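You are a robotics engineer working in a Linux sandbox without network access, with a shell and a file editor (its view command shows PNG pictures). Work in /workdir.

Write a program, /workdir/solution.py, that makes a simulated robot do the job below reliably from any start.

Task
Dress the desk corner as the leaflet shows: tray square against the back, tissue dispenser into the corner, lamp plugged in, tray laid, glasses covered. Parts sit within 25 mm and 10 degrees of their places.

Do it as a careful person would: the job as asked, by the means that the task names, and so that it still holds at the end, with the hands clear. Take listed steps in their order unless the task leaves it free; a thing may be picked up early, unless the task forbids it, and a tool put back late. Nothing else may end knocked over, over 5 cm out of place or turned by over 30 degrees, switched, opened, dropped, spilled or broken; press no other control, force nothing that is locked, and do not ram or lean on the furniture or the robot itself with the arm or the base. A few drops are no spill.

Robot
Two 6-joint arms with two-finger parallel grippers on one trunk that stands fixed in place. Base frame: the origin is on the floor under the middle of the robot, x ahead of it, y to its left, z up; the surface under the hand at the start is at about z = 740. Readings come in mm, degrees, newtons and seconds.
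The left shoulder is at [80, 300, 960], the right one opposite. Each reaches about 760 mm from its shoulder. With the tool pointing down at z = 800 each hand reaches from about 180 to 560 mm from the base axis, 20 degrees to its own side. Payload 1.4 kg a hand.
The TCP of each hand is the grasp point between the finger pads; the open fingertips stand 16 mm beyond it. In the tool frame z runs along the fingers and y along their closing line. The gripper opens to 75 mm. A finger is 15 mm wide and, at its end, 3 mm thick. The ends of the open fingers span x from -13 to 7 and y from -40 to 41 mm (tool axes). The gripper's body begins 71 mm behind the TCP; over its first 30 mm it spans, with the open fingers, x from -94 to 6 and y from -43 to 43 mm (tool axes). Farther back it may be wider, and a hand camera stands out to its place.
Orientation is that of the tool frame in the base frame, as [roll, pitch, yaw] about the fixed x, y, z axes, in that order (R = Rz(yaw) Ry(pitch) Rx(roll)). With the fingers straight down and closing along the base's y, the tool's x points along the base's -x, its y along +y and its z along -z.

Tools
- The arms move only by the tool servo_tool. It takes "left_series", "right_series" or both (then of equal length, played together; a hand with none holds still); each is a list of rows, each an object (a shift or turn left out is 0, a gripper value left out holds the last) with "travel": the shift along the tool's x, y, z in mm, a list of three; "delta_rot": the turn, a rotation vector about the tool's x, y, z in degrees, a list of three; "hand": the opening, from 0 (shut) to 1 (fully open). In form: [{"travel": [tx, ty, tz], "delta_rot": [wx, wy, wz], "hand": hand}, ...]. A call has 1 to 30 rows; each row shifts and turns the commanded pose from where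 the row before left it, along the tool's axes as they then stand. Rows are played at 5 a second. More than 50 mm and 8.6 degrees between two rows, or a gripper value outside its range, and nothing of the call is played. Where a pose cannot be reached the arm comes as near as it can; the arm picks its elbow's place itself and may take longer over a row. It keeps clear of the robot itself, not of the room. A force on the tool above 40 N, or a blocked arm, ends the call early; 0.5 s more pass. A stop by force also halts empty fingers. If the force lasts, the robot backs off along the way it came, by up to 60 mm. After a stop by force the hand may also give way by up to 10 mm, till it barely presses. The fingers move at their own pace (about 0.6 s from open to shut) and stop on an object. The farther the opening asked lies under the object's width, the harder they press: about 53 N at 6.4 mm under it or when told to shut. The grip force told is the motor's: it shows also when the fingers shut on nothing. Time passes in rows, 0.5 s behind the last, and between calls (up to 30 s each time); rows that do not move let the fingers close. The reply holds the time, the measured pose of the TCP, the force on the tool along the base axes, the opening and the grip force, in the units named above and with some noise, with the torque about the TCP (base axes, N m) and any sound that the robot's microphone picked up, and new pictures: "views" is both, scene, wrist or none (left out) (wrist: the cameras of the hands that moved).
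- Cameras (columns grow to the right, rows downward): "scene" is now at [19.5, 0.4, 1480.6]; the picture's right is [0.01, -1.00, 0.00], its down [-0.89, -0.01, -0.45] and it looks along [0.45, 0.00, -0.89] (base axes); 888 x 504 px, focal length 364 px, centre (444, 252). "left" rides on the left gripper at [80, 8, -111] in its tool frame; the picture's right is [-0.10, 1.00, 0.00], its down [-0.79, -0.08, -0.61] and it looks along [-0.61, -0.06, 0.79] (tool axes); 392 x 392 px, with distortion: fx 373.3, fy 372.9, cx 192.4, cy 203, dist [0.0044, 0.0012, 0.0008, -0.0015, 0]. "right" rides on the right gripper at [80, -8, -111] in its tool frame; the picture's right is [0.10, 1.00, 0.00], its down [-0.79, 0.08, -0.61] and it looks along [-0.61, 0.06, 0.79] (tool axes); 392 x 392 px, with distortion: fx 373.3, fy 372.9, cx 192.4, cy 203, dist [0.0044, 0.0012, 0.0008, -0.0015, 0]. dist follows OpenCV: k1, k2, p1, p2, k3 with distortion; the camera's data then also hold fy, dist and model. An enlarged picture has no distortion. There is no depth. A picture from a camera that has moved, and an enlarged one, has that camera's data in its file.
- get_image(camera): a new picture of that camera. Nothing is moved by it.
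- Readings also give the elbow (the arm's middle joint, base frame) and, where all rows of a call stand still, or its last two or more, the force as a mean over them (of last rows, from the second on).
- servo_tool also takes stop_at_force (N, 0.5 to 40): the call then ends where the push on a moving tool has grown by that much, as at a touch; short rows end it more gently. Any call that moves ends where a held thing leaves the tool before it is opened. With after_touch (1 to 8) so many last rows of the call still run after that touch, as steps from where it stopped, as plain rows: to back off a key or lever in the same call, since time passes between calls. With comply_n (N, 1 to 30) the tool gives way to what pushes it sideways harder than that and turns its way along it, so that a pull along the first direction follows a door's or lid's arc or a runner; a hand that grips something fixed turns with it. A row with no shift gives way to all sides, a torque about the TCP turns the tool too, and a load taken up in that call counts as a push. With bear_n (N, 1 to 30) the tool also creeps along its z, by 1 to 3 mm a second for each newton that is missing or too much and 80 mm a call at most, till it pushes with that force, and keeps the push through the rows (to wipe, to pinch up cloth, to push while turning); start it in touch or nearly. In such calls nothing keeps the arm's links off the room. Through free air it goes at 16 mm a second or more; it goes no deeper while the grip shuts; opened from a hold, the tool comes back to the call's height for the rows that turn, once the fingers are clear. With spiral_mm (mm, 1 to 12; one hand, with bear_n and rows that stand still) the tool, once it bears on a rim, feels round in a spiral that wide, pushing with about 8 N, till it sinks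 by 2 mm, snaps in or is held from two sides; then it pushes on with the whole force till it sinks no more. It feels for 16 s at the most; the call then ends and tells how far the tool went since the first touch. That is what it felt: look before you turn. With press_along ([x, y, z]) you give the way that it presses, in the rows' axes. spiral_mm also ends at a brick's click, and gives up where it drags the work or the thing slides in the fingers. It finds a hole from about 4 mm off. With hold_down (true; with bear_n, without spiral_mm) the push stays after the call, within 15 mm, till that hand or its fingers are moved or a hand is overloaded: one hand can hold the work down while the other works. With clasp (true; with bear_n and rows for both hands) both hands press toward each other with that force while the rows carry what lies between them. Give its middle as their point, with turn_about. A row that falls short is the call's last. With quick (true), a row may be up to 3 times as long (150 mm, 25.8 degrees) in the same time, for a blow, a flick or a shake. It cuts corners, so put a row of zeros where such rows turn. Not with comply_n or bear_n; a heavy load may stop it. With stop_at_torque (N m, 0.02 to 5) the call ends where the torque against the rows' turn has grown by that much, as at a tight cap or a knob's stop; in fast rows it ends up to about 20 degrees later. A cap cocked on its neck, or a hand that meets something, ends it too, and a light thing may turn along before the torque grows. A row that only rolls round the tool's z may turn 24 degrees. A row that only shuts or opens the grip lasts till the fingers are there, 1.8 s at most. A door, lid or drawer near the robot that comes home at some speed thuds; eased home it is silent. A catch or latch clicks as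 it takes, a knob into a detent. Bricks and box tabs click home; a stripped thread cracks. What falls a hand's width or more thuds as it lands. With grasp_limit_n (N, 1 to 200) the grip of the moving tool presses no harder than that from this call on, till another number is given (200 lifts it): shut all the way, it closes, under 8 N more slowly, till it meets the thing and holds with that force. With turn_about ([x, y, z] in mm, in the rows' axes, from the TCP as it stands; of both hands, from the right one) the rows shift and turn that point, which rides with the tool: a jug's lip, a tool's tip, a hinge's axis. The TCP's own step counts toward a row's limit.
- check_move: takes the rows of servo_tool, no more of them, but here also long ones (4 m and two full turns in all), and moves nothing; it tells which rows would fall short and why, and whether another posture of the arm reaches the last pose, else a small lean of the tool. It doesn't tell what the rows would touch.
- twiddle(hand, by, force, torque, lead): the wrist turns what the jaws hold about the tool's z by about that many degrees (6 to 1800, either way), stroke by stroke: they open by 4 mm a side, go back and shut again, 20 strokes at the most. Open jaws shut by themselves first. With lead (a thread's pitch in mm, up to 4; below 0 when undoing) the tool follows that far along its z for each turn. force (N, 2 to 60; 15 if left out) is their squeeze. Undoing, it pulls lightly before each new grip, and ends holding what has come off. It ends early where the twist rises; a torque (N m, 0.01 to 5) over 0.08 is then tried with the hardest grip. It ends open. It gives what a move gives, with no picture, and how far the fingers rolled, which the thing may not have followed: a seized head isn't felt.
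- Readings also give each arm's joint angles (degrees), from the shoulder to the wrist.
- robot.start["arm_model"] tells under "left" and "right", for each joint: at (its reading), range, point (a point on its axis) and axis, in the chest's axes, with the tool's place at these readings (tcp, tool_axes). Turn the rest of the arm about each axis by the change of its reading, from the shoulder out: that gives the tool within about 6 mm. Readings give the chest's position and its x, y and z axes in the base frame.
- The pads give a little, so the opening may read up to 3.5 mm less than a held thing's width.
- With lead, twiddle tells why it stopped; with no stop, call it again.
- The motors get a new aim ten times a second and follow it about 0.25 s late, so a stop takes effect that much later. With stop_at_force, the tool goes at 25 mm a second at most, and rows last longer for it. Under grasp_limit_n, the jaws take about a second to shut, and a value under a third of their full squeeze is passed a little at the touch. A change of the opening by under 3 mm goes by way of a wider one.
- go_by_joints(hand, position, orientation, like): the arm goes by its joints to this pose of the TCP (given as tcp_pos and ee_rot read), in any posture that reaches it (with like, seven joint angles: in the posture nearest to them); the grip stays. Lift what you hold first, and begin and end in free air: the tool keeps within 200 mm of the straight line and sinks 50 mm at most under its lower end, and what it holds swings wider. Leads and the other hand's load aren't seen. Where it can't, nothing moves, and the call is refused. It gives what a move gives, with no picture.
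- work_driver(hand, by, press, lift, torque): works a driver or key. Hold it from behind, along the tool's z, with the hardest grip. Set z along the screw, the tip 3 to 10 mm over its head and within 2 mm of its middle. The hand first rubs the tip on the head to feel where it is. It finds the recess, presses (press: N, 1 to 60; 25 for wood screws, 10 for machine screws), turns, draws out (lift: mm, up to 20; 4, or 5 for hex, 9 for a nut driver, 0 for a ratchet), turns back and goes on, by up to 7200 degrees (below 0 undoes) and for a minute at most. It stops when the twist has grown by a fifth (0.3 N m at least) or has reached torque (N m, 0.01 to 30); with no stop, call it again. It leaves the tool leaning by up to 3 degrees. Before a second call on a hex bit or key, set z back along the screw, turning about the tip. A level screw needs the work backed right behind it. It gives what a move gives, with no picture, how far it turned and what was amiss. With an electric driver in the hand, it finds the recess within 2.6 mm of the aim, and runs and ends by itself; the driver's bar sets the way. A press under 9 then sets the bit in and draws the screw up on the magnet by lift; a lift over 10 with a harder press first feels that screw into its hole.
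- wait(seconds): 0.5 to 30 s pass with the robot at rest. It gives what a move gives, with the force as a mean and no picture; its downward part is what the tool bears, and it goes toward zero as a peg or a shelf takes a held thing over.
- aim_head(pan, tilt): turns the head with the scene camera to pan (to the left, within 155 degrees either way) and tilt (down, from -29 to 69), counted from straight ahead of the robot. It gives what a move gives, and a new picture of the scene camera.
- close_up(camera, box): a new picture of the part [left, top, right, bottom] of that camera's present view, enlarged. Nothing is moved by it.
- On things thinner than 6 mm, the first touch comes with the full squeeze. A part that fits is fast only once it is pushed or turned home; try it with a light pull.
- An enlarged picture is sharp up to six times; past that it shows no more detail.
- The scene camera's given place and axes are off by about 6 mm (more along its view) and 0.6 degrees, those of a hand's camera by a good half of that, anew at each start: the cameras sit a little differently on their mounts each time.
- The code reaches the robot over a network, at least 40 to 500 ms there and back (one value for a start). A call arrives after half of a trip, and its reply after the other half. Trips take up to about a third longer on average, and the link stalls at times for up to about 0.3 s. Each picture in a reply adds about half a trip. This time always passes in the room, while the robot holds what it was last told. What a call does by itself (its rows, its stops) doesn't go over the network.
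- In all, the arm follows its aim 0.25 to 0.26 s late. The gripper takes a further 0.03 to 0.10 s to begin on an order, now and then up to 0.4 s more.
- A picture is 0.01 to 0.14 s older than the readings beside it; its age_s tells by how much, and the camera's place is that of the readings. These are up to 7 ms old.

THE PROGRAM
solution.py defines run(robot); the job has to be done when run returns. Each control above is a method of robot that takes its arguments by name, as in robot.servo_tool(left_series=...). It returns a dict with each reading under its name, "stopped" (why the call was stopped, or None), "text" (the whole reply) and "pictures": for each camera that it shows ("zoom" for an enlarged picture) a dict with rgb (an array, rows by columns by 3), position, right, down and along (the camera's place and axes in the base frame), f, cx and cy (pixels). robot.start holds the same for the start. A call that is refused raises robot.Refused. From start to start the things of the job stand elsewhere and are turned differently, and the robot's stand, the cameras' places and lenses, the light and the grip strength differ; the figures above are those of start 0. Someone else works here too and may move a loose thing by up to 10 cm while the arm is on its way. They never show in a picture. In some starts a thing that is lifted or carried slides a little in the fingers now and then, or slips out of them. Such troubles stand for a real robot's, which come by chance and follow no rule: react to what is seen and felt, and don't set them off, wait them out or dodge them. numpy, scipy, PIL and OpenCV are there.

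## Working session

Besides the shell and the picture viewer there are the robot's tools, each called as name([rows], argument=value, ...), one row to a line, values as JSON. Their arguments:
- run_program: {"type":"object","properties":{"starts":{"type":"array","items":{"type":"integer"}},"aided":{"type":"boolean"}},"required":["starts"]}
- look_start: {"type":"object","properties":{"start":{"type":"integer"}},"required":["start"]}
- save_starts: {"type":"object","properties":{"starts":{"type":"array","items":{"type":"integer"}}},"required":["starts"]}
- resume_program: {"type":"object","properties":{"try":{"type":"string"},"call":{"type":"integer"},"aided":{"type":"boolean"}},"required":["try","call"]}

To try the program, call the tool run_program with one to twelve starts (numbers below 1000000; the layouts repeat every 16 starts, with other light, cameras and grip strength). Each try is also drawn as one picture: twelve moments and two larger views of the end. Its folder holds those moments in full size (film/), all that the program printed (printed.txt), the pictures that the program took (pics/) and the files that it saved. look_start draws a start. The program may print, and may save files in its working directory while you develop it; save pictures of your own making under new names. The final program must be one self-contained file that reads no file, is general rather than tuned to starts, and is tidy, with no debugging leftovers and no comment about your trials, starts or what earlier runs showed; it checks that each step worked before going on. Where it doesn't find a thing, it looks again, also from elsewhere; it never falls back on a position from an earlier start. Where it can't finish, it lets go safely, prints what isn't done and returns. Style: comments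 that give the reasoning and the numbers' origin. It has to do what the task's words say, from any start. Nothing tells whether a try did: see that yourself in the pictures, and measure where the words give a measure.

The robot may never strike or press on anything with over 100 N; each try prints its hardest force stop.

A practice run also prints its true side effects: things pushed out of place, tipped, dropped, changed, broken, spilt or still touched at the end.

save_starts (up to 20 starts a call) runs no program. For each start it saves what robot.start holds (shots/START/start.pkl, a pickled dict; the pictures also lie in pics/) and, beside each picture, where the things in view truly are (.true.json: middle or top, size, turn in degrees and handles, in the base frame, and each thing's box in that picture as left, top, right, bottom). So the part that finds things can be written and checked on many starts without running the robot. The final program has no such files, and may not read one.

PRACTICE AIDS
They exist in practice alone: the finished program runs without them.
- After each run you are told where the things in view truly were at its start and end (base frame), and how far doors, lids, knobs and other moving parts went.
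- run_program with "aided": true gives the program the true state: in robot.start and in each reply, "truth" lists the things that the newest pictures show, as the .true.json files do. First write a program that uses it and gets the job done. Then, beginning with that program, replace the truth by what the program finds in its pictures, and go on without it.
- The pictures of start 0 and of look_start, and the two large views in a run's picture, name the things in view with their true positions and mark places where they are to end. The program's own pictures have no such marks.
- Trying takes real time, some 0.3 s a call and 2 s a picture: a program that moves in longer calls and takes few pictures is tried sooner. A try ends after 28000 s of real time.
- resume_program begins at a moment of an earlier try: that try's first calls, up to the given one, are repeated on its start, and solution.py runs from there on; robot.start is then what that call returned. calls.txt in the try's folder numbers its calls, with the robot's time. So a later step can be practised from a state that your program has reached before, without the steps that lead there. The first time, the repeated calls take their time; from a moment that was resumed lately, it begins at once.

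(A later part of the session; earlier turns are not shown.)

```bash
cd /workdir && cat src/c_things.py
```

```text
# ---------------------------------------------------------------------------
# The things.  Sizes were measured in calibrated close-ups; each frame stands on the thing's foot.
# ---------------------------------------------------------------------------
DESK_Z = 740.0
DESK_AREA = (-370, 350, -660, 778)  # x and y ranges of the desk top, from the foot of the socket
ROBOT_BODY = box(-300, 162, -430, 430, 600, 860)


def disc(r, z):
    return np.vstack([ring(r, z, ANY, 8), ring(r / 2, z, ANY, 4)])


class Thing:
    """Something on the desk: how it looks, its bulk, and where it is believed to be."""

    period = 2 * math.pi  # the turn after which it looks the same; 0 if it is round
    step, yaws = 4, [0]  # the spacing of the places that a search tries, and the turns
    variants = (0,)  # turns that the colours can hardly tell apart
    anchor = (0, 0, 0), PALE  # a telling point on it and that point's colour, to narrow the search

    def __init__(self):
        self.T, self.doubt, self.goal = None, 0.0, None

    def solids_at(self, T):
        return [solid.at(T) for solid in self.solids]

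    def hulls(self):
        return [solid.hull.at(self.T) for solid in self.solids]

    def guess(self, T, doubt, hulls):
        """It stands flat, so only its place and, unless it is round, its turn are in doubt."""
        reach = max(self.solids[0].shape[:2])
        return Guess(T, [doubt, doubt, 0.2, 0, 0, doubt / reach if self.period else 0], self.outline, hulls)


class Corner(Thing):
    """The back board and the side board; the origin is on the desk under the socket."""

    name, anchor = "desk corner", ((-8, 0, 83), PALE)
    variants = (0, -4 * DEG, 4 * DEG, -8 * DEG, 8 * DEG)
    FACE = shift(-8, 0, 83) @ turn(1, -90 * DEG)  # on the socket's face, z out of it
    solids = [box(0, 20, -210, 410, 0, 165.4), box(-140, 20, 390, 410, 0, 165.4), box(-8, 0, -41.5, 41.5, 41.5, 124.5)]
    samples = np.vstack([spots(apply(FACE, ring(20, 0, ANY, 12)[:, :3]), PALE, 1),
                         spots(apply(FACE, ring(34, 0, ANY, 12)[:, :3]), BLACK, 1),
                         spots(grid([0], (-60, 60), (60, 83, 106)), WOOD, 1)])

    def outline(self, eye):
        h = 165.4
        holes = [placed(shift(12), ring(3.7, 0, DARK, 10))] + [placed(shift(-8, y), ring(2.9, 0, DARK, 10))
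                                                               for y in (-9.5, 9.5)]
        E = np.vstack([line((0, -210, h), (0, 390, h), (1, 0, 0), BRIGHT, 40),
                       line((0, -210, 0), (0, 390, 0), (0, 0, 1), DARK, 20),
                       line((0, -210, 0), (0, -210, h), (0, 1, 0), DARK, 14),
                       line((-140, 390, h), (0, 390, h), (0, 1, 0), BRIGHT, 12),
                       line((-140, 390, 0), (0, 390, 0), (0, 1, 0), DARK, 6),
                       placed(self.FACE, np.vstack([ring(25.6, 0, BRIGHT)] + holes)),
                       block((-8, -41.5, 41.5), (0, 41.5, 124.5), 1, eye, DARK, 8)])
        hidden = [solid.hull.hides(eye, E[:, :3], -2) for solid in self.solids]
        return E[~np.any(hidden, axis=0)]


class Leaflet(Thing):
    """An A3 sheet that leans back on a stand."""

    name, anchor = "leaflet", ((-96, -150, 20), PALE)
    step, yaws = 7, np.arange(-30, 31, 2) * DEG  # it faces the reader
    FACE = shift(-24, 0, 138) @ turn(1, -58.6 * DEG)
    solids = [Solid(160, 210, -8, 0, T=FACE), box(-20, 97, -210, 210, 0, 135)]
    samples = np.vstack([spots(apply(FACE, rounded(140, 202, 0, 0, ANY, 40)[:, :3]), PALE, 1),
                         spots(apply(FACE, rounded(162, 224, 0, 0, ANY, 40)[:, :3]), PALE, -0.3)])

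    def outline(self, eye):
        return placed(self.FACE, rounded(148.5, 210, 0, 0, BRIGHT, 15))


class Tray(Thing):
    name, period, anchor = "tray", math.pi, ((0, 0, 3), BLACK)
    step, yaws = 8, np.arange(0, 180, 4) * DEG
    FLOOR = 3.0
    bulk = Solid(133.5, 164, 0, 18, 24)
    solids = ([Solid(133.5, 164, 0, FLOOR, 24)] + [box(x - 7, x + 7, -160, 160, 0, 18, 6) for x in (-126.5, 126.5)]
              + [box(-130, 130, y - 7, y + 7, 0, 18, 6) for y in (-157, 157)])
    samples = np.vstack([spots(rounded(124, 155, 20, 15, ANY, 45), BLACK, 1),
                         spots(rounded(146, 177, 30, 17, ANY, 45), BLACK, -1)])

    def hulls(self):
        return [Solid(125, 156, 0, 1, 24).hull.at(self.T)] + super().hulls()[1:]

    def outline(self, eye):
        return rounded(133, 163.8, 24, 17, DARK, 12)


class Dispenser(Thing):
    name, period, anchor = "tissue dispenser", math.pi, ((0, 0, 58), PALE)
    step, yaws = 6, np.arange(0, 180, 5) * DEG
    solids = [Solid(114, 54, 0, 58, 3)]
    samples = np.vstack([spots(rounded(106, 46, 0, 58, ANY, 25), PALE, 1),
                         spots(rounded(126, 66, 0, 58, ANY, 25), PALE, -0.6)])

    def outline(self, eye):
        return np.vstack([block((-114, -54, 0), (114, 54, 58), 3.6, eye, BRIGHT, 10), ring(65.5, 58, DARK, ry=18.3)])


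class Lamp(Thing):
    """Upright, the pins along x."""

    name, anchor = "lamp", ((0, 0, 62), PALE)
    step, yaws = 3, np.arange(0, 360, 15) * DEG
    variants = (0, -15 * DEG, 15 * DEG)
    solids = [Solid(14, 21, 0, 62, 4), box(-27, -14, -15, 15, 23, 55, 6), box(14, 30, -12, 12, 20, 46)]
    samples = np.vstack([spots(grid((-8, 0, 8), (-15, 0, 15), [62]), PALE, 1),
                         spots(grid([-20], (-6, 0, 6), (36, 44)), YELLOW, 1),
                         spots(grid([24], (-14, 0, 14), [62]), PALE, -0.4),
                         spots(ring(52, 31, ANY, 10), PALE, -0.4)])

    def outline(self, eye):
        # The dome is half an ellipsoid: a ball's outline, squeezed.
        middle, half = np.array([-14, 0, 39]), np.array([13, 17, 17])
        toward = unit((eye - middle) / half)
        ball = ring(1, 1 / norm((eye - middle) / half), ANY, 32)
        side = unit(np.cross(toward, (1, 0, 0.01)))
        axes = np.array([side, np.cross(toward, side), toward]) * half
        dome = edges(middle + ball[:, :3] @ axes, unit(ball[:, 3:6] @ axes), unit(ball[:, 6:9] @ axes), ANY)
        parts = [dome[dome[:, 0] < -14.5]]
        for y, z, r in ((0, 43, 3.1), (-9.5, 23, 2.4), (9.5, 23, 2.4)):
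            out = unit(np.cross((1, 0, 0), eye - (22, y, z)))
            parts += [line((17, y, z) + k * r * out, (28, y, z) + k * r * out, -k * out, ANY, 3) for k in (-1, 1)]
        E = np.vstack(parts + [block((-14, -21, 0), (14, 21, 62), 5, eye, BRIGHT, 4)])
        return E[~np.any([solid.hull.hides(eye, E[:, :3], -3) for solid in self.solids[:2]], axis=0)]


class Bottle(Thing):
    name, period, anchor = "bottle", 0, ((0, 0, 130), BLUE)
    solids = [cylinder(25, 0, 102), cylinder(19, 102, 113), cylinder(14, 113, 137)]
    # Samples of round things have x toward the eye.
    samples = np.vstack([spots(disc(10, 137), BLUE, 1), spots(ring(28, 132, ANY, 8), BLUE, -0.5),
                         spots(ring(24.7, 62, ANY, 5, -0.8, 1.6), PALE, 0.3),
                         spots(ring(24.7, 45, ANY, 5, -0.8, 1.6), BLUE, 0.3)])

    def outline(self, eye):
        return np.vstack([arc(13.8, 137, eye, COOL, False), arc(13.8, 122, eye, COOL), arc(22.5, 0, eye, COOL),
                          flanks(13.8, 123, 13.8, 136, eye, COOL, 3), flanks(24.7, 10, 24.7, 80, eye, COOL, 10),
                          arc(24.7, 49.6, eye, BRIGHT), arc(24.7, 40.2, eye, COOL)])


class Remote(Thing):
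    """Keys up, x toward the red power key."""

    name, anchor = "remote", ((14.4, 0, 19), PALE)
    step, yaws = 2.5, np.arange(0, 360, 4) * DEG
    solids = [Solid(88, 21, 0, 19, 4)]
    # Its keys still tell it where it lies black on the black tray.
    samples = np.vstack([spots(grid((-80, -60, -50, 0, 14, 27), (-13, 13), [18]), BLACK, 1),
                         spots(rounded(104, 40, 0, 10, ANY, 30), BLACK, -0.4), spots((14.4, 0, 19), PALE, 0.5),
                         spots([(77.2, 12, 19), (-36.7, 13.8, 19)], RED, 0.8)])

    def outline(self, eye):
        keys = [placed(shift(x, y), rounded(hx, hy, 0, 19, kind, 4)) for x, y, hx, hy, kind in
                ((14.4, 0, 6.2, 5.8, BRIGHT), (77.2, 12, 4.3, 4.8, WARM), (-36.7, 13.8, 3.8, 3.8, WARM),
                 (-36.7, -4.4, 3.8, 3.8, WARM))]
        return np.vstack([block((-88, -21, 0), (88, 21, 18), 5, eye, DARK, 10)] + keys)


class Tumbler(Thing):
    name, period, anchor = "tumbler", 0, ((0, 0, 41), GLASS)
    solids = [cylinder(27, 41, 82), cylinder(25.2, 0, 41)]
    samples = np.vstack([spots(np.vstack([disc(18, z) for z in (2, 41, 80)]), GLASS, 1),
                         spots(grid([0], (-36, 36), (0, 27, 54, 82)), GLASS, -0.6),
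                         spots(ring(33, 0, ANY, 4, -1, 2), GLASS, -0.3),
                         spots(ring(36, 82, ANY, 4, math.pi - 1, 2), GLASS, -0.3)])

    def outline(self, eye):
        return np.vstack([arc(26.9, 82, eye, COOL, False, 16), arc(23.4, 0, eye, COOL, True, 16),
                          flanks(23.4, 0, 26.9, 82, eye, COOL, 12)])


class Cover(Thing):
    name, period, anchor = "cover", 0, ((0, 0, 17), PALE)
    solids = [cylinder(30.5, 0, 17)]
    samples = np.vstack([spots(disc(26.5, 17), PALE, 1), spots(ring(42, 10, ANY, 12), PALE, -1)])

    def outline(self, eye):
        return np.vstack([ring(23.8, 17, DARK), ring(29.5, 17, BRIGHT)])
```

```bash
cd /workdir && cat src/d_kinematics.py src/e_arm.py
```

```text
# ---------------------------------------------------------------------------
# The arms' kinematics and bulk
# ---------------------------------------------------------------------------
# Joints here: shoulder yaw, shoulder, elbow, wrist pitch, wrist yaw, roll.  Link lengths and
# ranges are those of robot.start["arm_model"], with the zero where the arm points straight up.
SIDES = {"left": 1, "right": -1}
UPPER_ARM, FOREARM, WRIST, TOOL = 264.0, np.array([-60.0, 0, 245]), 73.8, np.array([44.0, 0, 166.5])
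ELBOW_STRAIGHT = math.atan2(-FOREARM[0], FOREARM[2])
JOINT_LOW = np.array([-148, -88, 14, -88, -88, -118]) * DEG
JOINT_HIGH = np.array([148, 118, 175, 88, 88, 118]) * DEG
OPEN = 75.0


def link_frames(side, q):
    """Poses of the arm's foot, of its links and, last, of the tool."""
    q = np.moveaxis(np.asarray(q, float), -1, 0)
    frames = [shift(60, 300 * SIDES[side], 960)]
    for axis, angle, link in zip((2, 1, 1, 1, 0, 2), q,
                                 ((20, 0, 0), (0, 0, UPPER_ARM), FOREARM, (0, 0, WRIST), (0, 0, 0), TOOL)):
        frames.append(frames[-1] @ turn(axis, angle) @ shift(*link))
    return frames


def tool_at(side, q):
    return link_frames(side, q)[-1]


def joints_for(side, T):
    """Joint angles for tool poses, and the least angle left to a limit (below 0: out of reach)."""
    wrist = apply(T, -TOOL) - (60, 300 * SIDES[side], 960)
    yaw = np.arctan2(wrist[..., 1], wrist[..., 0])
    R = turn(2, -yaw) @ T
    pitch = np.arctan2(R[..., 0, 2], R[..., 2, 2]) % (2 * math.pi)
    out = norm(wrist[..., :2]) - 20 - WRIST * np.sin(pitch)
    up = wrist[..., 2] - WRIST * np.cos(pitch)
    fore = norm(FOREARM)
    cosine = (out ** 2 + up ** 2 - UPPER_ARM ** 2 - fore ** 2) / (2 * UPPER_ARM * fore)
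    bend = np.arccos(np.clip(cosine, -1, 1))
    shoulder = np.arctan2(out, up) - np.arctan2(fore * np.sin(bend), UPPER_ARM + fore * np.cos(bend))
    elbow = bend + ELBOW_STRAIGHT
    q = np.stack([yaw, shoulder, elbow, pitch - shoulder - elbow,
                  -np.arcsin(np.clip(R[..., 1, 2], -1, 1)), np.arctan2(R[..., 1, 0], R[..., 1, 1])], -1)
    # The last 16 degrees of the elbow add only 5 mm of reach, less than the readings are off.
    slack = np.minimum(np.minimum(q - JOINT_LOW, JOINT_HIGH - q).min(-1), bend - 16 * DEG)
    return q, np.where(np.abs(cosine) > 1, -1.0, slack)


def hand_pose(x, y, z, heading, lean):
    """Fingers down, then leaned so that they point along the heading; they close level."""
    return standing(x, y, z, heading) @ turn(1, math.pi - lean)


# Balls (x, y, z, radius) in the tool frame.  A finger's y counts from its pad; its wedge shape
# was measured in hand camera pictures, the gripper's body is as the robot's data give it.
FINGER_BALLS = np.array([(3, 1.5, 13, 3), (-3, 1.5, 11, 3), (-10, 1.5, 7, 3), (2, 3, 1, 4), (-14, 2, 0, 3),
                         (2, 4, -12, 4.5), (-12, 3, -12, 4), (-26, 2, -12, 3), (-1, 8, -28, 8), (-20, 5, -28, 6),
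                         (-40, 3, -28, 4), (-4, 12, -48, 11), (-28, 9, -48, 10), (-55, 6, -48, 7),
                         (-8, 16, -66, 13), (-40, 12, -68, 11), (-74, 8, -68, 10)])
BODY_BALLS = np.array([(x, y, -88, 18) for x in (-78, -44, -10) for y in (-27, 0, 27)]
                      + [(-44, 0, z, 35) for z in (-120, -145, -170)]
                      + [(x, 0, -140, 12) for x in (5, 30, 55, 75)])
CAMERA_BALL = np.array([87, 8, -120, 20])


def hand_balls(side, width):
    finger = FINGER_BALLS + (0, width / 2, 0, 0)
    return np.vstack([finger, finger * (1, -1, 1, 1), BODY_BALLS, CAMERA_BALL * (1, SIDES[side], 1, 1)])


def arm_balls(side, q, width):
    """Centres (posture, ball, xyz) and radii of balls that fill the hand, wrist and forearm."""
    frames, hand = link_frames(side, q), hand_balls(side, width)
    wrist = apply(frames[4], [(0, 0, 0), (0, 0, -WRIST / 2)])
    forearm = apply(frames[3], [(0, 0, z) for z in range(0, -250, -50)])
    centres = np.concatenate([apply(frames[6], hand[:, :3]), wrist, forearm], -2)
    return centres, np.r_[hand[:, 3], np.full(7, 42)]


def gravity_torques(frames):
    """Torque (N m) of the links' weight about the four middle joints; masses are estimates."""
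    origins = [frame[..., :3, 3] for frame in frames]
    masses = [(1.2, (origins[1] + origins[2]) / 2), (1.0, (origins[2] + origins[3]) / 2), (0.85, origins[4]),
              (0.7, origins[4] + 70 * frames[5][..., :3, 2])]
    return [sum(np.cross(point - origins[k], -9.81e-3 * mass * UP) * frames[k][..., :3, axis]
                for mass, point in masses[k - 1:]).sum(-1) for k, axis in ((1, 1), (2, 1), (3, 1), (4, 0))]


# The true hand is not where the motors say.  The gap is modelled as small shifts (axes 0 to 2) and
# turns (3 to 5) in the link frames: (frame, axis, typical size).  Sizes and SAG (degrees for each
# N m on the middle joints) come from comparing readings with hand camera poses.  The last six
# terms stand for what the others miss; they hold only near the posture in which they were seen.
ERROR_TERMS = [(0, 0, 8.5), (0, 1, 3.5), (0, 2, 2), (0, 3, 0.3 * DEG), (0, 4, 1 * DEG), (0, 5, 0.45 * DEG),
               (1, 2, 0.4), (1, 3, 0.2 * DEG), (1, 4, 0.4 * DEG), (2, 2, 0.6), (2, 4, 0.3 * DEG), (2, 5, 0.4 * DEG),
               (3, 4, 1.8 * DEG), (4, 0, 1.2), (4, 3, 1.3 * DEG), (5, 5, 2.4 * DEG),
               *[(6, axis, 0.9) for axis in range(3)], *[(6, axis, 0.25 * DEG) for axis in range(3, 6)]]
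SAG = np.array([0.053, 0.144, 0.32, 0.3]) * DEG


def error_rates(side, q):
    """The tool's twist for one typical size of each error term, and the twist from the sag."""
    frames = link_frames(side, q)
    back = inv(frames[6])
    seen_from_tool = [back @ frame for frame in frames]

    def rate(frame, axis):
        way, origin = seen_from_tool[frame][..., :3, axis % 3], seen_from_tool[frame][..., :3, 3]
        return np.concatenate([way, 0 * way] if axis < 3 else [np.cross(origin, way), way], -1)

    sag = sum(rate(frame, axis) * (give * torque)[..., None] for (frame, axis), give, torque in
              zip(((1, 4), (2, 4), (3, 4), (4, 3)), SAG, gravity_torques(frames)))
    return np.stack([0.2 * sag] + [size * rate(frame, axis) for frame, axis, size in ERROR_TERMS], -1), sag


# ---------------------------------------------------------------------------
# Moving an arm, and knowing where its hand truly is
# ---------------------------------------------------------------------------
PARKED = np.array([120, -10, 95, 80, 0, 0]) * DEG  # beside the trunk, out of the scene camera's sight
BRISK, STEADY, GENTLE = 32.0, 16.0, 5.0  # mean mm a row; the fastest rows are half as long again


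def finger_outline(width):
    """The fingers' edges as the hand camera sees them, in the tool frame."""
    def part(a, b, side, inward, count, start, end):
        a, b = [(np.array(p) + (0, width / 2, 0)) * (1, side, 1) for p in (a, b)]
        return line(a + (b - a) * start, a + (b - a) * end, inward, DARK, count)

    tip, tip_back, knee, heel = (6.7, 0, 14.3), (6.35, 2.6, 14.6), (6.55, 7.35, -12.6), (6.7, 24, -52.5)
    parts = []
    for side in (-1, 1):
        parts += [part(tip_back, knee, side, (0, -side, 0), 12, 0.1, 0.9),
                  part(knee, heel, side, (0, -side, 0), 16, 0.1, 0.6)]
        if width > 20:
            parts.append(part((-11.2, -0.4, 7.2), (-51.6, 2.5, -36.7), side, (0, side, 0), 12, 0.2, 0.9))
    return np.vstack(parts)


def finger_screens(width):
    """Hulls, in the tool frame, of what the hand hides from its own camera."""
    hulls = [Hull.around(grid((-90, 7), (-70, 70), (-66, -100)))]
    end = [(9, -1.5, 18), (9, 5, 18), (-13, -1.5, 12), (9, 10, -12), (-35, -1.5, -12), (9, -1.5, -12)]
    root = [(9, -1.5, -10), (9, 9, -10), (-34, -1.5, -10), (9, 28, -52), (9, 28, -70), (-85, 0, -70), (9, 0, -70)]
    return hulls + [Hull.around((np.array(points) + (0, width / 2, 0)) * (1, side, 1))
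                    for points in (end, root) for side in (-1, 1)]


class Arm:
    def __init__(self, robot, side):
        self.robot, self.side = robot, side
        self.parked = PARKED * (SIDES[side], 1, 1, 1, 1, 1)
        self.errors, self.covariance = np.zeros(len(ERROR_TERMS) + 1), np.eye(len(ERROR_TERMS) + 1)
        self.q, self.held, self.hold = None, None, None  # hold: the held thing's pose in the tool frame
        self.read(robot.start)
        self.aim = self.reading  # the commanded pose, from which the next rows count
        self.mount = inv(self.reading) @ View(robot.start["pictures"][side]).T

    # -- where the hand is --------------------------------------------------
    def read(self, reply):
        self.reading = shift(*reply[self.side + "_tcp_pos"])
        self.reading[:3, :3] = Rotation.from_euler("xyz", reply[self.side + "_ee_rot"], degrees=True).as_matrix()
        self.width = reply[self.side + "_grip_width"]
        before, self.q = self.q, joints_for(self.side, self.reading)[0]
        if before is not None:  # the local error terms fade over some 60 degrees of joint travel
            keep = np.r_[np.ones(len(self.errors) - 6), np.full(6, math.exp(-norm(self.q - before) / (60 * DEG)))]
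            self.errors = self.errors * keep
            self.covariance = self.covariance * np.outer(keep, keep) + np.diag(1 - keep ** 2)
        if self.held:
            self.held.T = self.T @ self.hold

    def error(self, q):
        rates, sag = error_rates(self.side, q)
        return twist(rates @ self.errors + sag)

    @property
    def T(self):
        """The tool's true pose."""
        return self.reading @ self.error(self.q)

    def postures(self, T, rounds=1):
        """Joint readings that truly bring the tool to T, and the angle left to the limits."""
        q, slack = joints_for(self.side, T)
        for _ in range(rounds):
            q, slack = joints_for(self.side, T @ inv(self.error(q)))
        return q, slack

    def guess(self):
        rates = error_rates(self.side, self.q)[0]
        return Guess(self.T, np.linalg.cholesky(rates @ self.covariance @ rates.T))

    def learn(self, guess):
        """Kalman update of the error terms from a fitted guess of the present pose."""
        gain = self.covariance @ error_rates(self.side, self.q)[0].T @ inv(guess.root).T
        self.errors = self.errors + gain @ guess.u
        self.covariance = self.covariance - gain @ (np.eye(6) - guess.covariance) @ gain.T
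        if self.held:
            self.held.T = self.T @ self.hold

    def view(self):
        reply = self.robot.get_image(camera=self.side)
        self.read(reply)
        view = View(reply["pictures"][self.side])
        view.T = self.T @ self.mount
        view.screens = [hull.at(inv(self.mount)) for hull in finger_screens(self.width)]
        return view

    def calibrate_mount(self):
        """Find the camera's place on the hand from the fingers' outlines at three openings."""
        mount = Guess(self.mount, [2.4, 1.6, 4.6] + [0.2 * DEG] * 3)
        for width in (OPEN, 35, 0):
            self.grip(width)
            view = self.view()
            view.screens = []
            gap = self.width if width else -2.1  # shut pads are pressed in
            fingers = Guess(np.eye(4), np.zeros(6), lambda _: finger_outline(gap))
            fit_outlines(view, mount, np.eye(4), [fingers], (18, 12, 8, 5, 3, 2.5) if width == OPEN else (6, 4, 2.5))
            print("DEV mount", self.side, twist_of(inv(self.mount) @ mount.T)[:3].round(1), round(fingers.share, 2))
            if fingers.share > 0.5:
                mount = Guess(mount.T, mount.root @ np.linalg.cholesky(mount.covariance))
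            mount.u = np.zeros(6)
        self.mount = mount.T
        self.grip(OPEN)

    def hulls(self):
        """What the arm hides from the scene camera."""
        frames, hand = link_frames(self.side, self.q), hand_balls(self.side, self.width)
        around = np.vstack([np.eye(3), -np.eye(3), unit(grid(*[(-1, 1)] * 3))])
        parts = [apply(self.T, (hand[:, None, :3] + (hand[:, None, 3:] + 6) * around).reshape(-1, 3))]
        parts += [np.vstack([frames[k][:3, 3] + 60 * around, frames[k + 1][:3, 3] + 60 * around]) for k in (1, 2, 3, 4)]
        return [Hull.around(points) for points in parts]

    # -- moving -------------------------------------------------------------
    def send(self, poses, width=None, **options):
        """Play one row for each commanded pose; returns the last reply."""
        steps = twist_of(inv(np.concatenate([self.aim[None], poses[:-1]])) @ poses)
        rows = [{"travel": step[:3].tolist(), "delta_rot": (step[3:] / DEG).tolist()} for step in steps]
        if width is not None:
            rows[0]["hand"] = float(np.clip(width / OPEN, 0, 1))
        for first in range(0, len(rows), 30):
            reply = self.robot.servo_tool(**{self.side + "_series": rows[first:first + 30]}, **options)
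            self.read(reply)
            # A row that falls short also ends the call, but only the text says so.
            if reply["stopped"] or "out of reach" in reply["text"]:
                self.aim = self.reading
                if options.get("stop_at_force") and "as much as was asked" in reply["text"]:
                    return reply
                raise Trouble(f"the {self.side} arm stopped: {reply['stopped'] or reply['text'].splitlines()[-2:]}")
        self.aim = poses[-1]
        return reply

    def grip(self, width, force=200):
        self.send(np.array([self.aim] * (1 if force == 200 else 4)), width, grasp_limit_n=force)

    def lag(self):
        """How far each joint stays behind its command through friction (measured in small steps)."""
        shoulder = abs(gravity_torques(link_frames(self.side, self.q))[0])
        return np.array([0.17, 0.17 + 0.03 * shoulder, 0.17, 0.13, 0.2, 0.15]) * DEG

    def follow(self, pieces, pace, width=None, **options):
        """Move along pieces of closely spaced postures, easing in and out of each."""
        rows = []
        for q in pieces:
            poses = tool_at(self.side, q)
            steps = twist_of(inv(poses[:-1]) @ poses[1:])
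            # A row may shift 50 mm and turn 8.6 degrees, so a degree counts as 7 mm.
            way = np.r_[0, np.cumsum(np.maximum(norm(steps[:, :3]), 7 * norm(steps[:, 3:]) / DEG) + 1e-6)]
            t = np.linspace(0, 1, math.ceil(way[-1] / pace) + 2)[1:]
            t = t - 0.3 * np.sin(2 * math.pi * t) / (2 * math.pi) * (1 if pace == BRISK else 2)
            rows += list(np.stack([np.interp(t * way[-1], way, angles) for angles in q.T], 1))
        lag, last, commands = self.lag(), self.q, []
        lead = np.clip(joints_for(self.side, self.aim)[0] - self.q, -lag, lag)
        for q in rows:  # each joint is led by its lag in the way that it goes
            lead, last = np.clip(lead + 4 * (q - last), -lag, lag), q
            commands.append(q + lead)
        return self.send(tool_at(self.side, np.array(commands + commands[-1:])), width, **options)

    def line(self, T):
        """Postures along the straight way from here to the true pose T."""
        q, slack = self.postures(between(self.T, T, 12), 2)
        if slack[1:].min() < -6 * DEG or np.abs(np.diff(q, axis=0)).max() > 30 * DEG:
            raise Trouble(f"the {self.side} arm can't go straight there")
        return q

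    def reach(self, T, pace=STEADY, width=None, **options):
        return self.follow([self.line(T)], pace, width, **options)

    def settle(self, T, tolerance=1.0, tries=3):
        """Nudge the joints till the tool is within tolerance of the true pose T."""
        for _ in range(tries):
            if norm(self.T[:3, 3] - T[:3, 3]) < tolerance:
                break
            wanted, command = self.postures(T, 2)[0], joints_for(self.side, self.aim)[0]
            way = np.sign(wanted - self.q)
            led = wanted + way * np.clip(way * (command - self.q), self.lag() * 0.8, 1.5 * DEG)
            command = np.where(np.abs(wanted - self.q) > 0.04 * DEG, led, command)
            self.send(tool_at(self.side, np.array([command] * 2)))

    def reset_aim(self, q):
        """Command a posture in absolute terms, which rids the rows' origin of any drift."""
        T = tool_at(self.side, q)
        angles = Rotation.from_matrix(T[:3, :3]).as_euler("xyz", degrees=True)
        self.read(self.robot.go_by_joints(hand=self.side, position=T[:3, 3].tolist(), orientation=angles.tolist()))
        self.aim = T
```

```bash
cd /workdir && cat src/f_desk.py; cat tmp/tsurvey.py tmp/ed.py tmp/v.py; ls; ls data tmp runs
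```

```text
# ---------------------------------------------------------------------------
# What is known of the desk
# ---------------------------------------------------------------------------
class Sighting:
    """A thing's outline fitted to a picture near a trial pose, and how far the picture bears it out."""

    def __init__(self, view, thing, guess):
        self.T, self.guess = guess.T, guess
        poses = facing(view, thing, self.T[None])
        samples = thing.samples[view.sees(apply(poses[0], thing.samples[:, :3]), guess.hulls)]
        weight = np.abs(samples[:, 4]).sum()
        self.visible = weight / np.abs(thing.samples[:, 4]).sum()
        self.colour = colour_scores(view, samples, poses)[0] / max(weight, 0.1)
        self.merit = (self.colour + guess.share) * math.sqrt(self.visible)
        self.in_sight = self.visible > 0.3 and guess.seen >= 15
        # True sightings reach 0.7 or more in both measures; look-alikes fail in at least one.
        self.holds = self.in_sight and min(self.colour, guess.share) > 0.45 and self.colour + guess.share > 1.25


def facing(view, thing, poses):
    """The poses, turned toward the eye if the thing is round."""
    if thing.period:
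        return poses
    eye = apply(inv(poses), view.eye)
    return poses @ turn(2, np.arctan2(eye[:, 1], eye[:, 0]))


class Desk:
    def __init__(self, robot):
        self.robot = robot
        self.corner, self.leaflet, self.tray, self.dispenser = Corner(), Leaflet(), Tray(), Dispenser()
        self.lamp, self.remote = Lamp(), Remote()
        self.bottles, self.tumblers, self.covers = [Bottle(), Bottle()], [Tumbler(), Tumbler()], [Cover(), Cover()]
        # The most distinct things are sought first, so that they can't be taken for the others.
        self.loose = [self.tray, self.dispenser, *self.bottles, self.lamp, *self.covers, self.remote, *self.tumblers]
        self.scene_pose, self.wood = None, {}

    def known(self, *without):
        return [t for t in [self.corner, self.leaflet] + self.loose if t.T is not None and t not in without]

    def solids(self, *without):
        return [solid for thing in self.known(*without) for solid in thing.solids_at(thing.T)]

    def hulls(self, *without):
        return [ROBOT_BODY.hull] + [hull for thing in self.known(*without) for hull in thing.hulls()]

    def places(self, step, margin=0):
        """Points all over the desk top; before the corner is found, all over the arms' range."""
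        if self.corner.T is None:
            return grid(np.arange(250, 850, step), np.arange(-450, 550, step), [DESK_Z])
        x0, x1, y0, y1 = np.array(DESK_AREA) + (margin, -margin, margin, -margin)
        return apply(self.corner.T, grid(np.arange(x0, x1, step), np.arange(y0, y1, step), [0]))

    def floor(self, places):
        """The height at which something stands at these places: on the tray or on the desk."""
        if self.tray.T is None:
            return np.full(len(places), DESK_Z)
        return DESK_Z + Tray.FLOOR * (Tray.bulk.at(self.tray.T).distance(places * (1, 1, 0) + (DESK_Z + 9) * UP) < 0)

    def find_wood(self, view, camera):
        """Take the wood's colour from the warmer half of the bare desk; if little shows, from before."""
        points = self.places(12, 20)
        points = points[view.sees(points, self.hulls()) & (self.floor(points) == DESK_Z)]
        if len(points) > 30 or camera not in self.wood:
            shades = sample(view.shade, view.project(points)) if len(points) > 30 else view.shade.reshape(-1, 3)
            self.wood[camera] = np.median(shades[shades[:, 1] >= np.median(shades[:, 1])], axis=0)
        view.wood = self.wood[camera]

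    def sighting(self, view, thing, T, doubt):
        """Fit the thing's outline, starting from T, which may be off by doubt."""
        guess = thing.guess(T, doubt, self.hulls(thing))
        reach = np.clip(1.5 * doubt * view.f / norm(T[:3, 3] - view.eye), 4, 20)
        fit_outlines(view, Guess(view.T, np.zeros(6)), np.eye(4), [guess], (reach, 0.7 * reach, 0.4 * reach + 2, 3, 2.5))
        return Sighting(view, thing, guess)

    def search(self, view, thing):
        """Look for the thing all over the picture; returns the best sighting that holds, if any."""
        places = self.places(thing.step)
        if thing is not self.tray:
            places[:, 2] = self.floor(places)
        point, colour = thing.anchor
        near = cv2.dilate(view.colour(colour), np.ones((3, 3)))
        places = places[sample(near, view.project(places + point[2] * UP), cv2.BORDER_CONSTANT) > 0]
        places = places[view.sees(places + point[2] * UP, self.hulls(thing))]
        places = places[gaps(self.solids(thing), places[:, None] + 12 * UP, 0) > 8]
        trials = [facing(view, thing, standing(*places.T, yaw) @ shift(-point[0], -point[1])) for yaw in thing.yaws]
        scores = np.array([colour_scores(view, thing.samples, poses) for poses in trials])
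        which, scores, found = scores.argmax(0), scores.max(0) / np.abs(thing.samples[:, 4]).sum(), []
        while len(scores) and scores.max() > 0.1 and len(found) < 4 * len(thing.variants):
            k = scores.argmax()
            found += [self.sighting(view, thing, trials[which[k]][k] @ turn(2, variant), 2 * thing.step)
                      for variant in thing.variants]
            scores[norm(places - places[k]) < 5 * thing.step] = -1
        self.candidates = found  # DEV
        return max((s for s in found if s.holds), key=lambda s: s.merit, default=None)

    def scene_view(self):
        """The scene camera's picture at twice its size, put together from four close-ups."""
        plain = self.robot.get_image(camera="scene")["pictures"]["scene"] if self.scene_pose is None else self.plain
        self.plain = plain
        height, width = plain["rgb"].shape[:2]
        whole = dict(plain, rgb=np.zeros((2 * height, 2 * width, 3), np.uint8),
                     f=2 * plain["f"], cx=2 * plain["cx"], cy=2 * plain["cy"])
        for left, top in grid((0, width // 2), (0, height // 2)).tolist():
            part = self.robot.close_up(camera="scene", box=[left, top, left + width // 2, top + height // 2])
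            part = part["pictures"]["zoom"]
            scale = whole["f"] / part["f"]
            to_whole = np.array([[scale, 0, whole["cx"] - 0.5 - scale * (part["cx"] - 0.5)],
                                 [0, scale, whole["cy"] - 0.5 - scale * (part["cy"] - 0.5)]])
            cv2.warpAffine(part["rgb"], to_whole, (2 * width, 2 * height), whole["rgb"], cv2.INTER_NEAREST,
                           cv2.BORDER_TRANSPARENT)
        view = View(whole)
        if self.scene_pose is not None:
            view.T = self.scene_pose
        self.find_wood(view, "scene")
        return view

    def calibrate_scene(self, view):
        """Fit the scene camera's pose to the robot's own front edge and to everything known."""
        def front_edge(_):
            sides = [line((135, y, 860), (160, y, 860), (0, -y, 0), DARK, 6) for y in (-430, 430)]
            front = [line((162, -430, 860), (162, 430, 860), (-1, 0, 0), kind, 40) for kind in (DARK, COOL)]
            return np.vstack(sides + front)

        things = [thing for thing in self.known() if thing is not self.leaflet]
        camera = Guess(self.given_scene_pose, [5, 5, 7] + [0.6 * DEG] * 3)
        camera.u = np.linalg.solve(camera.root, twist_of(inv(camera.base) @ view.T))
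        guesses = [thing.guess(thing.T, 15, self.hulls(thing)) for thing in things]
        fit_outlines(view, camera, np.eye(4), guesses + [Guess(np.eye(4), [0.5, 0.5, 0.5, 0, 0, 0], front_edge)],
                     (20, 14, 10, 6, 4, 3, 2.5) if len(things) == 1 else (4, 3, 2.5))
        self.scene_pose = view.T
        for thing, guess in zip(things, guesses):
            thing.T = guess.T

    def update(self, view, doubt):
        """Check each thing where it is believed to be, then search for those that are missing."""
        for thing in self.known(self.corner):
            sighting = self.sighting(view, thing, thing.T, max(thing.doubt, 3))
            if sighting.holds:
                thing.T, thing.doubt = sighting.T, doubt
            elif sighting.visible > 0.6:
                thing.T = None
        self.seek_missing(view, doubt)

    def seek_missing(self, view, doubt):
        for thing in [self.leaflet] + self.loose:
            if thing.T is None:
                sighting = self.search(view, thing)
                if sighting:
                    thing.T, thing.doubt = sighting.T, doubt

    def survey(self):
        """Look over the desk with the scene camera; the arms must be out of its sight."""
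        view = self.scene_view()
        if self.scene_pose is None:
            self.given_scene_pose = view.T
            sighting = self.search(view, self.corner)
            if sighting is None:
                raise Trouble("the socket is not in sight")
            self.corner.T = sighting.T
            self.calibrate_scene(view)
            self.find_wood(view, "scene")
            self.seek_missing(view, 1.0)
            self.calibrate_scene(view)
        self.update(view, 1.0)
        return view
import sys,pickle,time,glob;sys.path.insert(0,'tmp')
from v import *
exec(''.join(open(f).read() for f in sorted(glob.glob('src/[a-f]_*.py'))))
np.set_printoptions(linewidth=200,suppress=True,precision=1)
cams=pickle.load(open('tmp/cams.pkl','rb'))
NAMES={'tray':'guest tray','tissue dispenser':'tissue dispenser','bottle':'mini water bottle','lamp':'plug-in lamp','cover':'glass cover','remote':'television handset','tumbler':'small tumbler'}
class Fake:
    def __init__(s,L):
        s.p=[r for t,r in L if t=='scene'][0]['pictures']['scene']; p=s.p
        s.big=cv2.resize(p['rgb'],None,fx=2,fy=2,interpolation=cv2.INTER_CUBIC)
        for t,r in L:
            if t=='tile':
                z=r['pictures']['zoom']; k=2*p['f']/z['f']; A=np.array([[k,0,2*p['cx']-.5-k*(z['cx']-.5)],[0,k,2*p['cy']-.5-k*(z['cy']-.5)]])
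                cv2.warpAffine(z['rgb'],A,(1776,1008),s.big,cv2.INTER_LINEAR,cv2.BORDER_TRANSPARENT)
    def get_image(s,camera): return {'pictures':{'scene':s.p}}
    def close_up(s,camera,box):
        l,t=int(box[0]*2),int(box[1]*2); p=s.p
        return {'pictures':{'zoom':dict(p,rgb=s.big[t:t+504,l:l+888].copy(),f=2*p['f'],cx=2*p['cx']-l,cy=2*p['cy']-t)}}
def draw(v,things,desk):
    im=v.rgb.copy()
    for t in things:
        for u in v.project(t.guess(t.T,1,desk.hulls(t)).edges_in(v)[:,:3]): cv2.circle(im,(int(u[0]*16),int(u[1]*16)),16,(255,0,0),-1,cv2.LINE_AA,4)
    return im
if __name__=='__main__':
  ims=[];stat={}
  old=Desk.search
  def search(self,view,thing):
    r=old(self,view,thing); tr=[T for n,T in C['things'] if n==NAMES.get(thing.name)]
    for c in self.candidates:
        good=any(norm(T[:2,3]-c.T[:2,3])<12 for T in tr) if tr else c is r
        if (good and c is r) or not good and thing.name not in('desk corner'): stat.setdefault((thing.name,good),[]).append((round(c.colour,2),round(float(c.guess.share),2),round(c.visible,2)))
    return r
  Desk.search=search
  for s in map(int,sys.argv[1:]):
    L=pickle.load(open(f'data/log{s}.pkl','rb')); C=cams[s]; d=Desk(Fake(L)); t0=time.time(); v=d.survey(); out=[]
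    for t in d.loose:
        if t.T is None: out.append(t.name+' MISSING'); continue
        tr=[T@(turn(2,np.pi/2) if t.name=='tray' else shift(-1.6) if t.name=='lamp' else np.eye(4)) for n,T in C['things'] if n==NAMES[t.name]]
        if not tr: out.append(t.name+'?'+str(t.T[:2,3])); continue
        T=min(tr,key=lambda T:norm(T[:2,3]-t.T[:2,3])); out.append('%s%.0f,%.0f'%(t.name[:2],*(t.T-T)[:2,3])+(',%.0f'%(wrap(yaw_of(t.T)-yaw_of(T),t.period)/DEG) if t.period else ''))
    e=twist_of(inv(d.given_scene_pose@twist(C['cam']))@v.T)
    print(s,'%.1fs'%(time.time()-t0),e[:3],e[3:]/DEG,(d.corner.T-C['corner'])[:2,3],'leaf' if d.leaflet.T is not None else 'NOLEAF',*out)
    ims.append(draw(v,d.known(),d)[100:850,100:1600])
  sheet(ims[:4],2,'tmp/a.png',.65)
  for k in sorted(stat):
    a=sorted(stat[k],key=lambda a:(a[0]+a[1])*(1 if k[1] else -1)); print(k,len(a),*['%.2f/%.2f/%.2f'%x for x in a if x[2]>.3][:5])
def sub(path,*pairs):
    s=open(path).read()
    for a,b in zip(pairs[::2],pairs[1::2]):
        assert s.count(a)==1,(path,s.count(a),a[:70]); s=s.replace(a,b)
    open(path,'w').write(s)
def cut(path,start,end,new):
    s=open(path).read(); assert s.count(start)==1,(path,s.count(start),start); i=s.index(start); j=s.index(end,i+len(start)) if end else len(s)
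    open(path,'w').write(s[:i]+new+s[j:])
import pickle,sys,cv2,numpy as np
def sheet(ims,cols,path,scale=1):
    h=max(i.shape[0] for i in ims);w=max(i.shape[1] for i in ims)
    rows=(len(ims)+cols-1)//cols
    S=np.zeros((rows*h,cols*w,3),np.uint8)
    for k,i in enumerate(ims): S[k//cols*h:k//cols*h+i.shape[0],k%cols*w:k%cols*w+i.shape[1]]=i
    if scale!=1: S=cv2.resize(S,None,fx=scale,fy=scale,interpolation=cv2.INTER_AREA if scale<1 else cv2.INTER_CUBIC)
    cv2.imwrite(path,S[...,::-1])
data
pics
runs
shots
solution.py
src
start0
tmp
data:
grip0.pkl
log0.pkl
log1.pkl
log10.pkl
log11.pkl
log13.pkl
log14.pkl
log2.pkl
log3.pkl
log4.pkl
log5.pkl
log6.pkl
log7.pkl
log8.pkl
log9.pkl

runs:
002_start1
003_start1
004_start1
005_start4
006_start0
006_start6
007_start1
007_start10
007_start11
007_start13
007_start14
007_start2
007_start3
007_start4
007_start5
007_start7
007_start8
007_start9
008_start0
009_start3
010_start3
010_start7
011_start3
012_start4

tmp:
a.png
b.png
base0.py
cams.pkl
chk.py
col.py
dims.pkl
ed.py
fing.pkl
fing.py
fing2.py
geo.py
hp.pkl
hp.py
kin0.py
km.py
km2.py
lag.py
lampfit.py
lay.py
leaf.py
m0.png
m1.png
m2.png
m3.png
mont.py
old_a.py
old_b.py
plan.py
tsurvey.py
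v.py
```

View /workdir/start0/pics/000_scene.png

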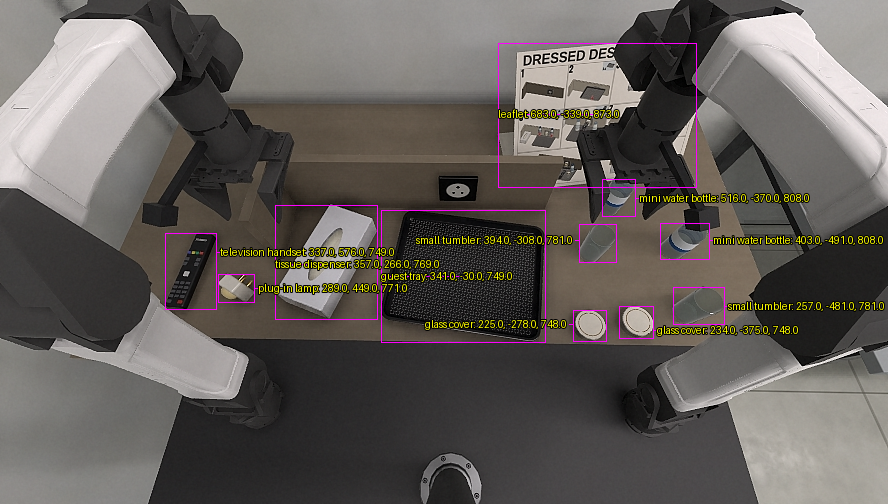

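```bash
cd /workdir && cat tmp/lay.py | head -40; ls shots; ls shots/0; cat shots/0/pics/000_scene.true.json | head -c 1500; cat runs/012_start4/calls.txt | head -20
```

```text
import sys,json,glob;sys.path.insert(0,'tmp')
from geo import *
cams=pickle.load(open('tmp/cams.pkl','rb'))
ims=[]
for s in range(16):
    im=np.full((250,480,3),255,np.uint8)
    P=lambda p:(int(240-p[1]*.3),int(245-p[0]*.27))
    def poly(T,hx,hy,c,x0=0): cv2.polylines(im,[np.array([P(apply(T,[a*hx+x0,b*hy,0])) for a,b in((1,1),(1,-1),(-1,-1),(-1,1))])],True,c,1,cv2.LINE_AA)
    tr={}
    for f in glob.glob(f'shots/{s}/pics/*.true.json'):
        j=json.load(open(f)); j=j if isinstance(j,list) else j.get('things',j)
        for t in j: tr[t['name'],tuple(t['centre'])]=t
    if s in cams:
        C=cams[s]['corner']; poly(C@shift(10,100),10,310,(120,80,30)); poly(C@shift(-70,400),70,10,(120,80,30))
        for t,r in pickle.load(open(f'data/log{s}.pkl','rb')):
            if t in('start','scene'):
              for t in r['truth']: tr[t['name'],tuple(t['centre'])]=t
    poly(shift(70),85,410,(150,150,150))
    for t in tr.values():
        T=Tof(t);n=t['name']
        if 'tray' in n: poly(T,164,133,(0,0,0))
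        elif 'tissue' in n: poly(T,114,54,(0,150,0))
        elif 'handset' in n: poly(T,88,21,(0,0,0)); cv2.circle(im,P(apply(T,[-77,0,0])),3,(255,0,0),-1)
        elif 'lamp' in n: poly(T,14,21,(255,150,0)); cv2.line(im,P(T[:3,3]),P(apply(T,[35,0,0])),(255,0,0))
        elif 'leaf' in n: poly(T,210,96,(200,0,200))
        else: cv2.circle(im,P(T[:3,3]),8,{'m':(0,0,255),'s':(0,200,200),'g':(200,180,0)}[n[0]],1,cv2.LINE_AA)
    for y in(300,-300): cv2.circle(im,P((60,y)),3,(0,0,0),-1)
    cv2.putText(im,str(s),(5,20),0,.7,(0,0,0),2); cv2.rectangle(im,(0,0),(479,249),(0,0,0))
    ims.append(im)
sheet(ims,4,'tmp/a.png')
0
1
10
11
12
13
14
15
2
3
4
5
6
7
8
9
pics
start.pkl
{"time_s": 0.0, "things": [{"name": "guest tray", "centre": [341.0, -30.0, 749.0], "size": [328.0, 267.0, 18.0], "yaw": -98.0, "tilt": 0, "foot_top_z": [740.0, 758.0], "box": [381, 210, 545, 342]}, {"name": "tissue dispenser", "centre": [357.0, 266.0, 769.0], "size": [228.0, 108.0, 58.0], "yaw": -20.0, "tilt": 0, "foot_top_z": [740.0, 798.0], "box": [275, 205, 377, 319]}, {"name": "mini water bottle", "centre": [403.0, -491.0, 808.0], "size": [49.0, 49.0, 137.0], "yaw": 53.0, "tilt": 0, "foot_top_z": [740.0, 877.0], "box": [660, 223, 709, 259]}, {"name": "small tumbler", "centre": [394.0, -308.0, 781.0], "size": [54.0, 53.0, 82.0], "yaw": 101.0, "tilt": 0, "foot_top_z": [740.0, 822.0], "box": [579, 224, 616, 262]}, {"name": "glass cover", "centre": [225.0, -278.0, 748.0], "size": [61.0, 60.0, 17.0], "yaw": 73.0, "tilt": 0, "foot_top_z": [740.0, 757.0], "box": [573, 310, 606, 341]}, {"name": "mini water bottle", "centre": [516.0, -370.0, 808.0], "size": [49.0, 49.0, 137.0], "yaw": 84.0, "tilt": 0, "foot_top_z": [740.0, 877.0], "box": [602, 179, 635, 216]}, {"name": "small tumbler", "centre": [257.0, -481.0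, 781.0], "size": [54.0, 53.0, 82.0], "yaw": -46.0, "tilt": 0, "foot_top_z": [740.0, 822.0], "box": [673, 287, 724, 324]}, {"name": "glass cover", "centre": [234.0, -375.0, 748.0], "size": [61.0, 60.0, 17.0], "yaw": 99.0, "tilt": 0, "foot_top_z": [740.0, 757.0], "box": [619, 306, 653, 338]}, {"name": "television handset", "centre": [337.0, 576.0, 749.0], "size": [42.0, 176.0,1 1.3 s go_by_joints
2 1.5 s check_move
3 1.7 s check_move
4 1.8 s check_move
5 2.0 s check_move
6 2.2 s check_move
7 2.3 s check_move
8 2.5 s check_move
9 2.7 s check_move
10 2.8 s check_move
11 3.0 s check_move
12 3.2 s check_move
13 3.4 s check_move
14 3.5 s check_move
15 3.7 s check_move
16 3.9 s check_move
17 4.0 s check_move
18 4.2 s check_move
19 4.4 s check_move
20 4.6 s check_move
```

```bash
cd /workdir && timeout 300 python3 tmp/lay.py; ls -la tmp/a.png
```

```text
-rw-r--r-- 1 agent agent 253068 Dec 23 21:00 tmp/a.png
```

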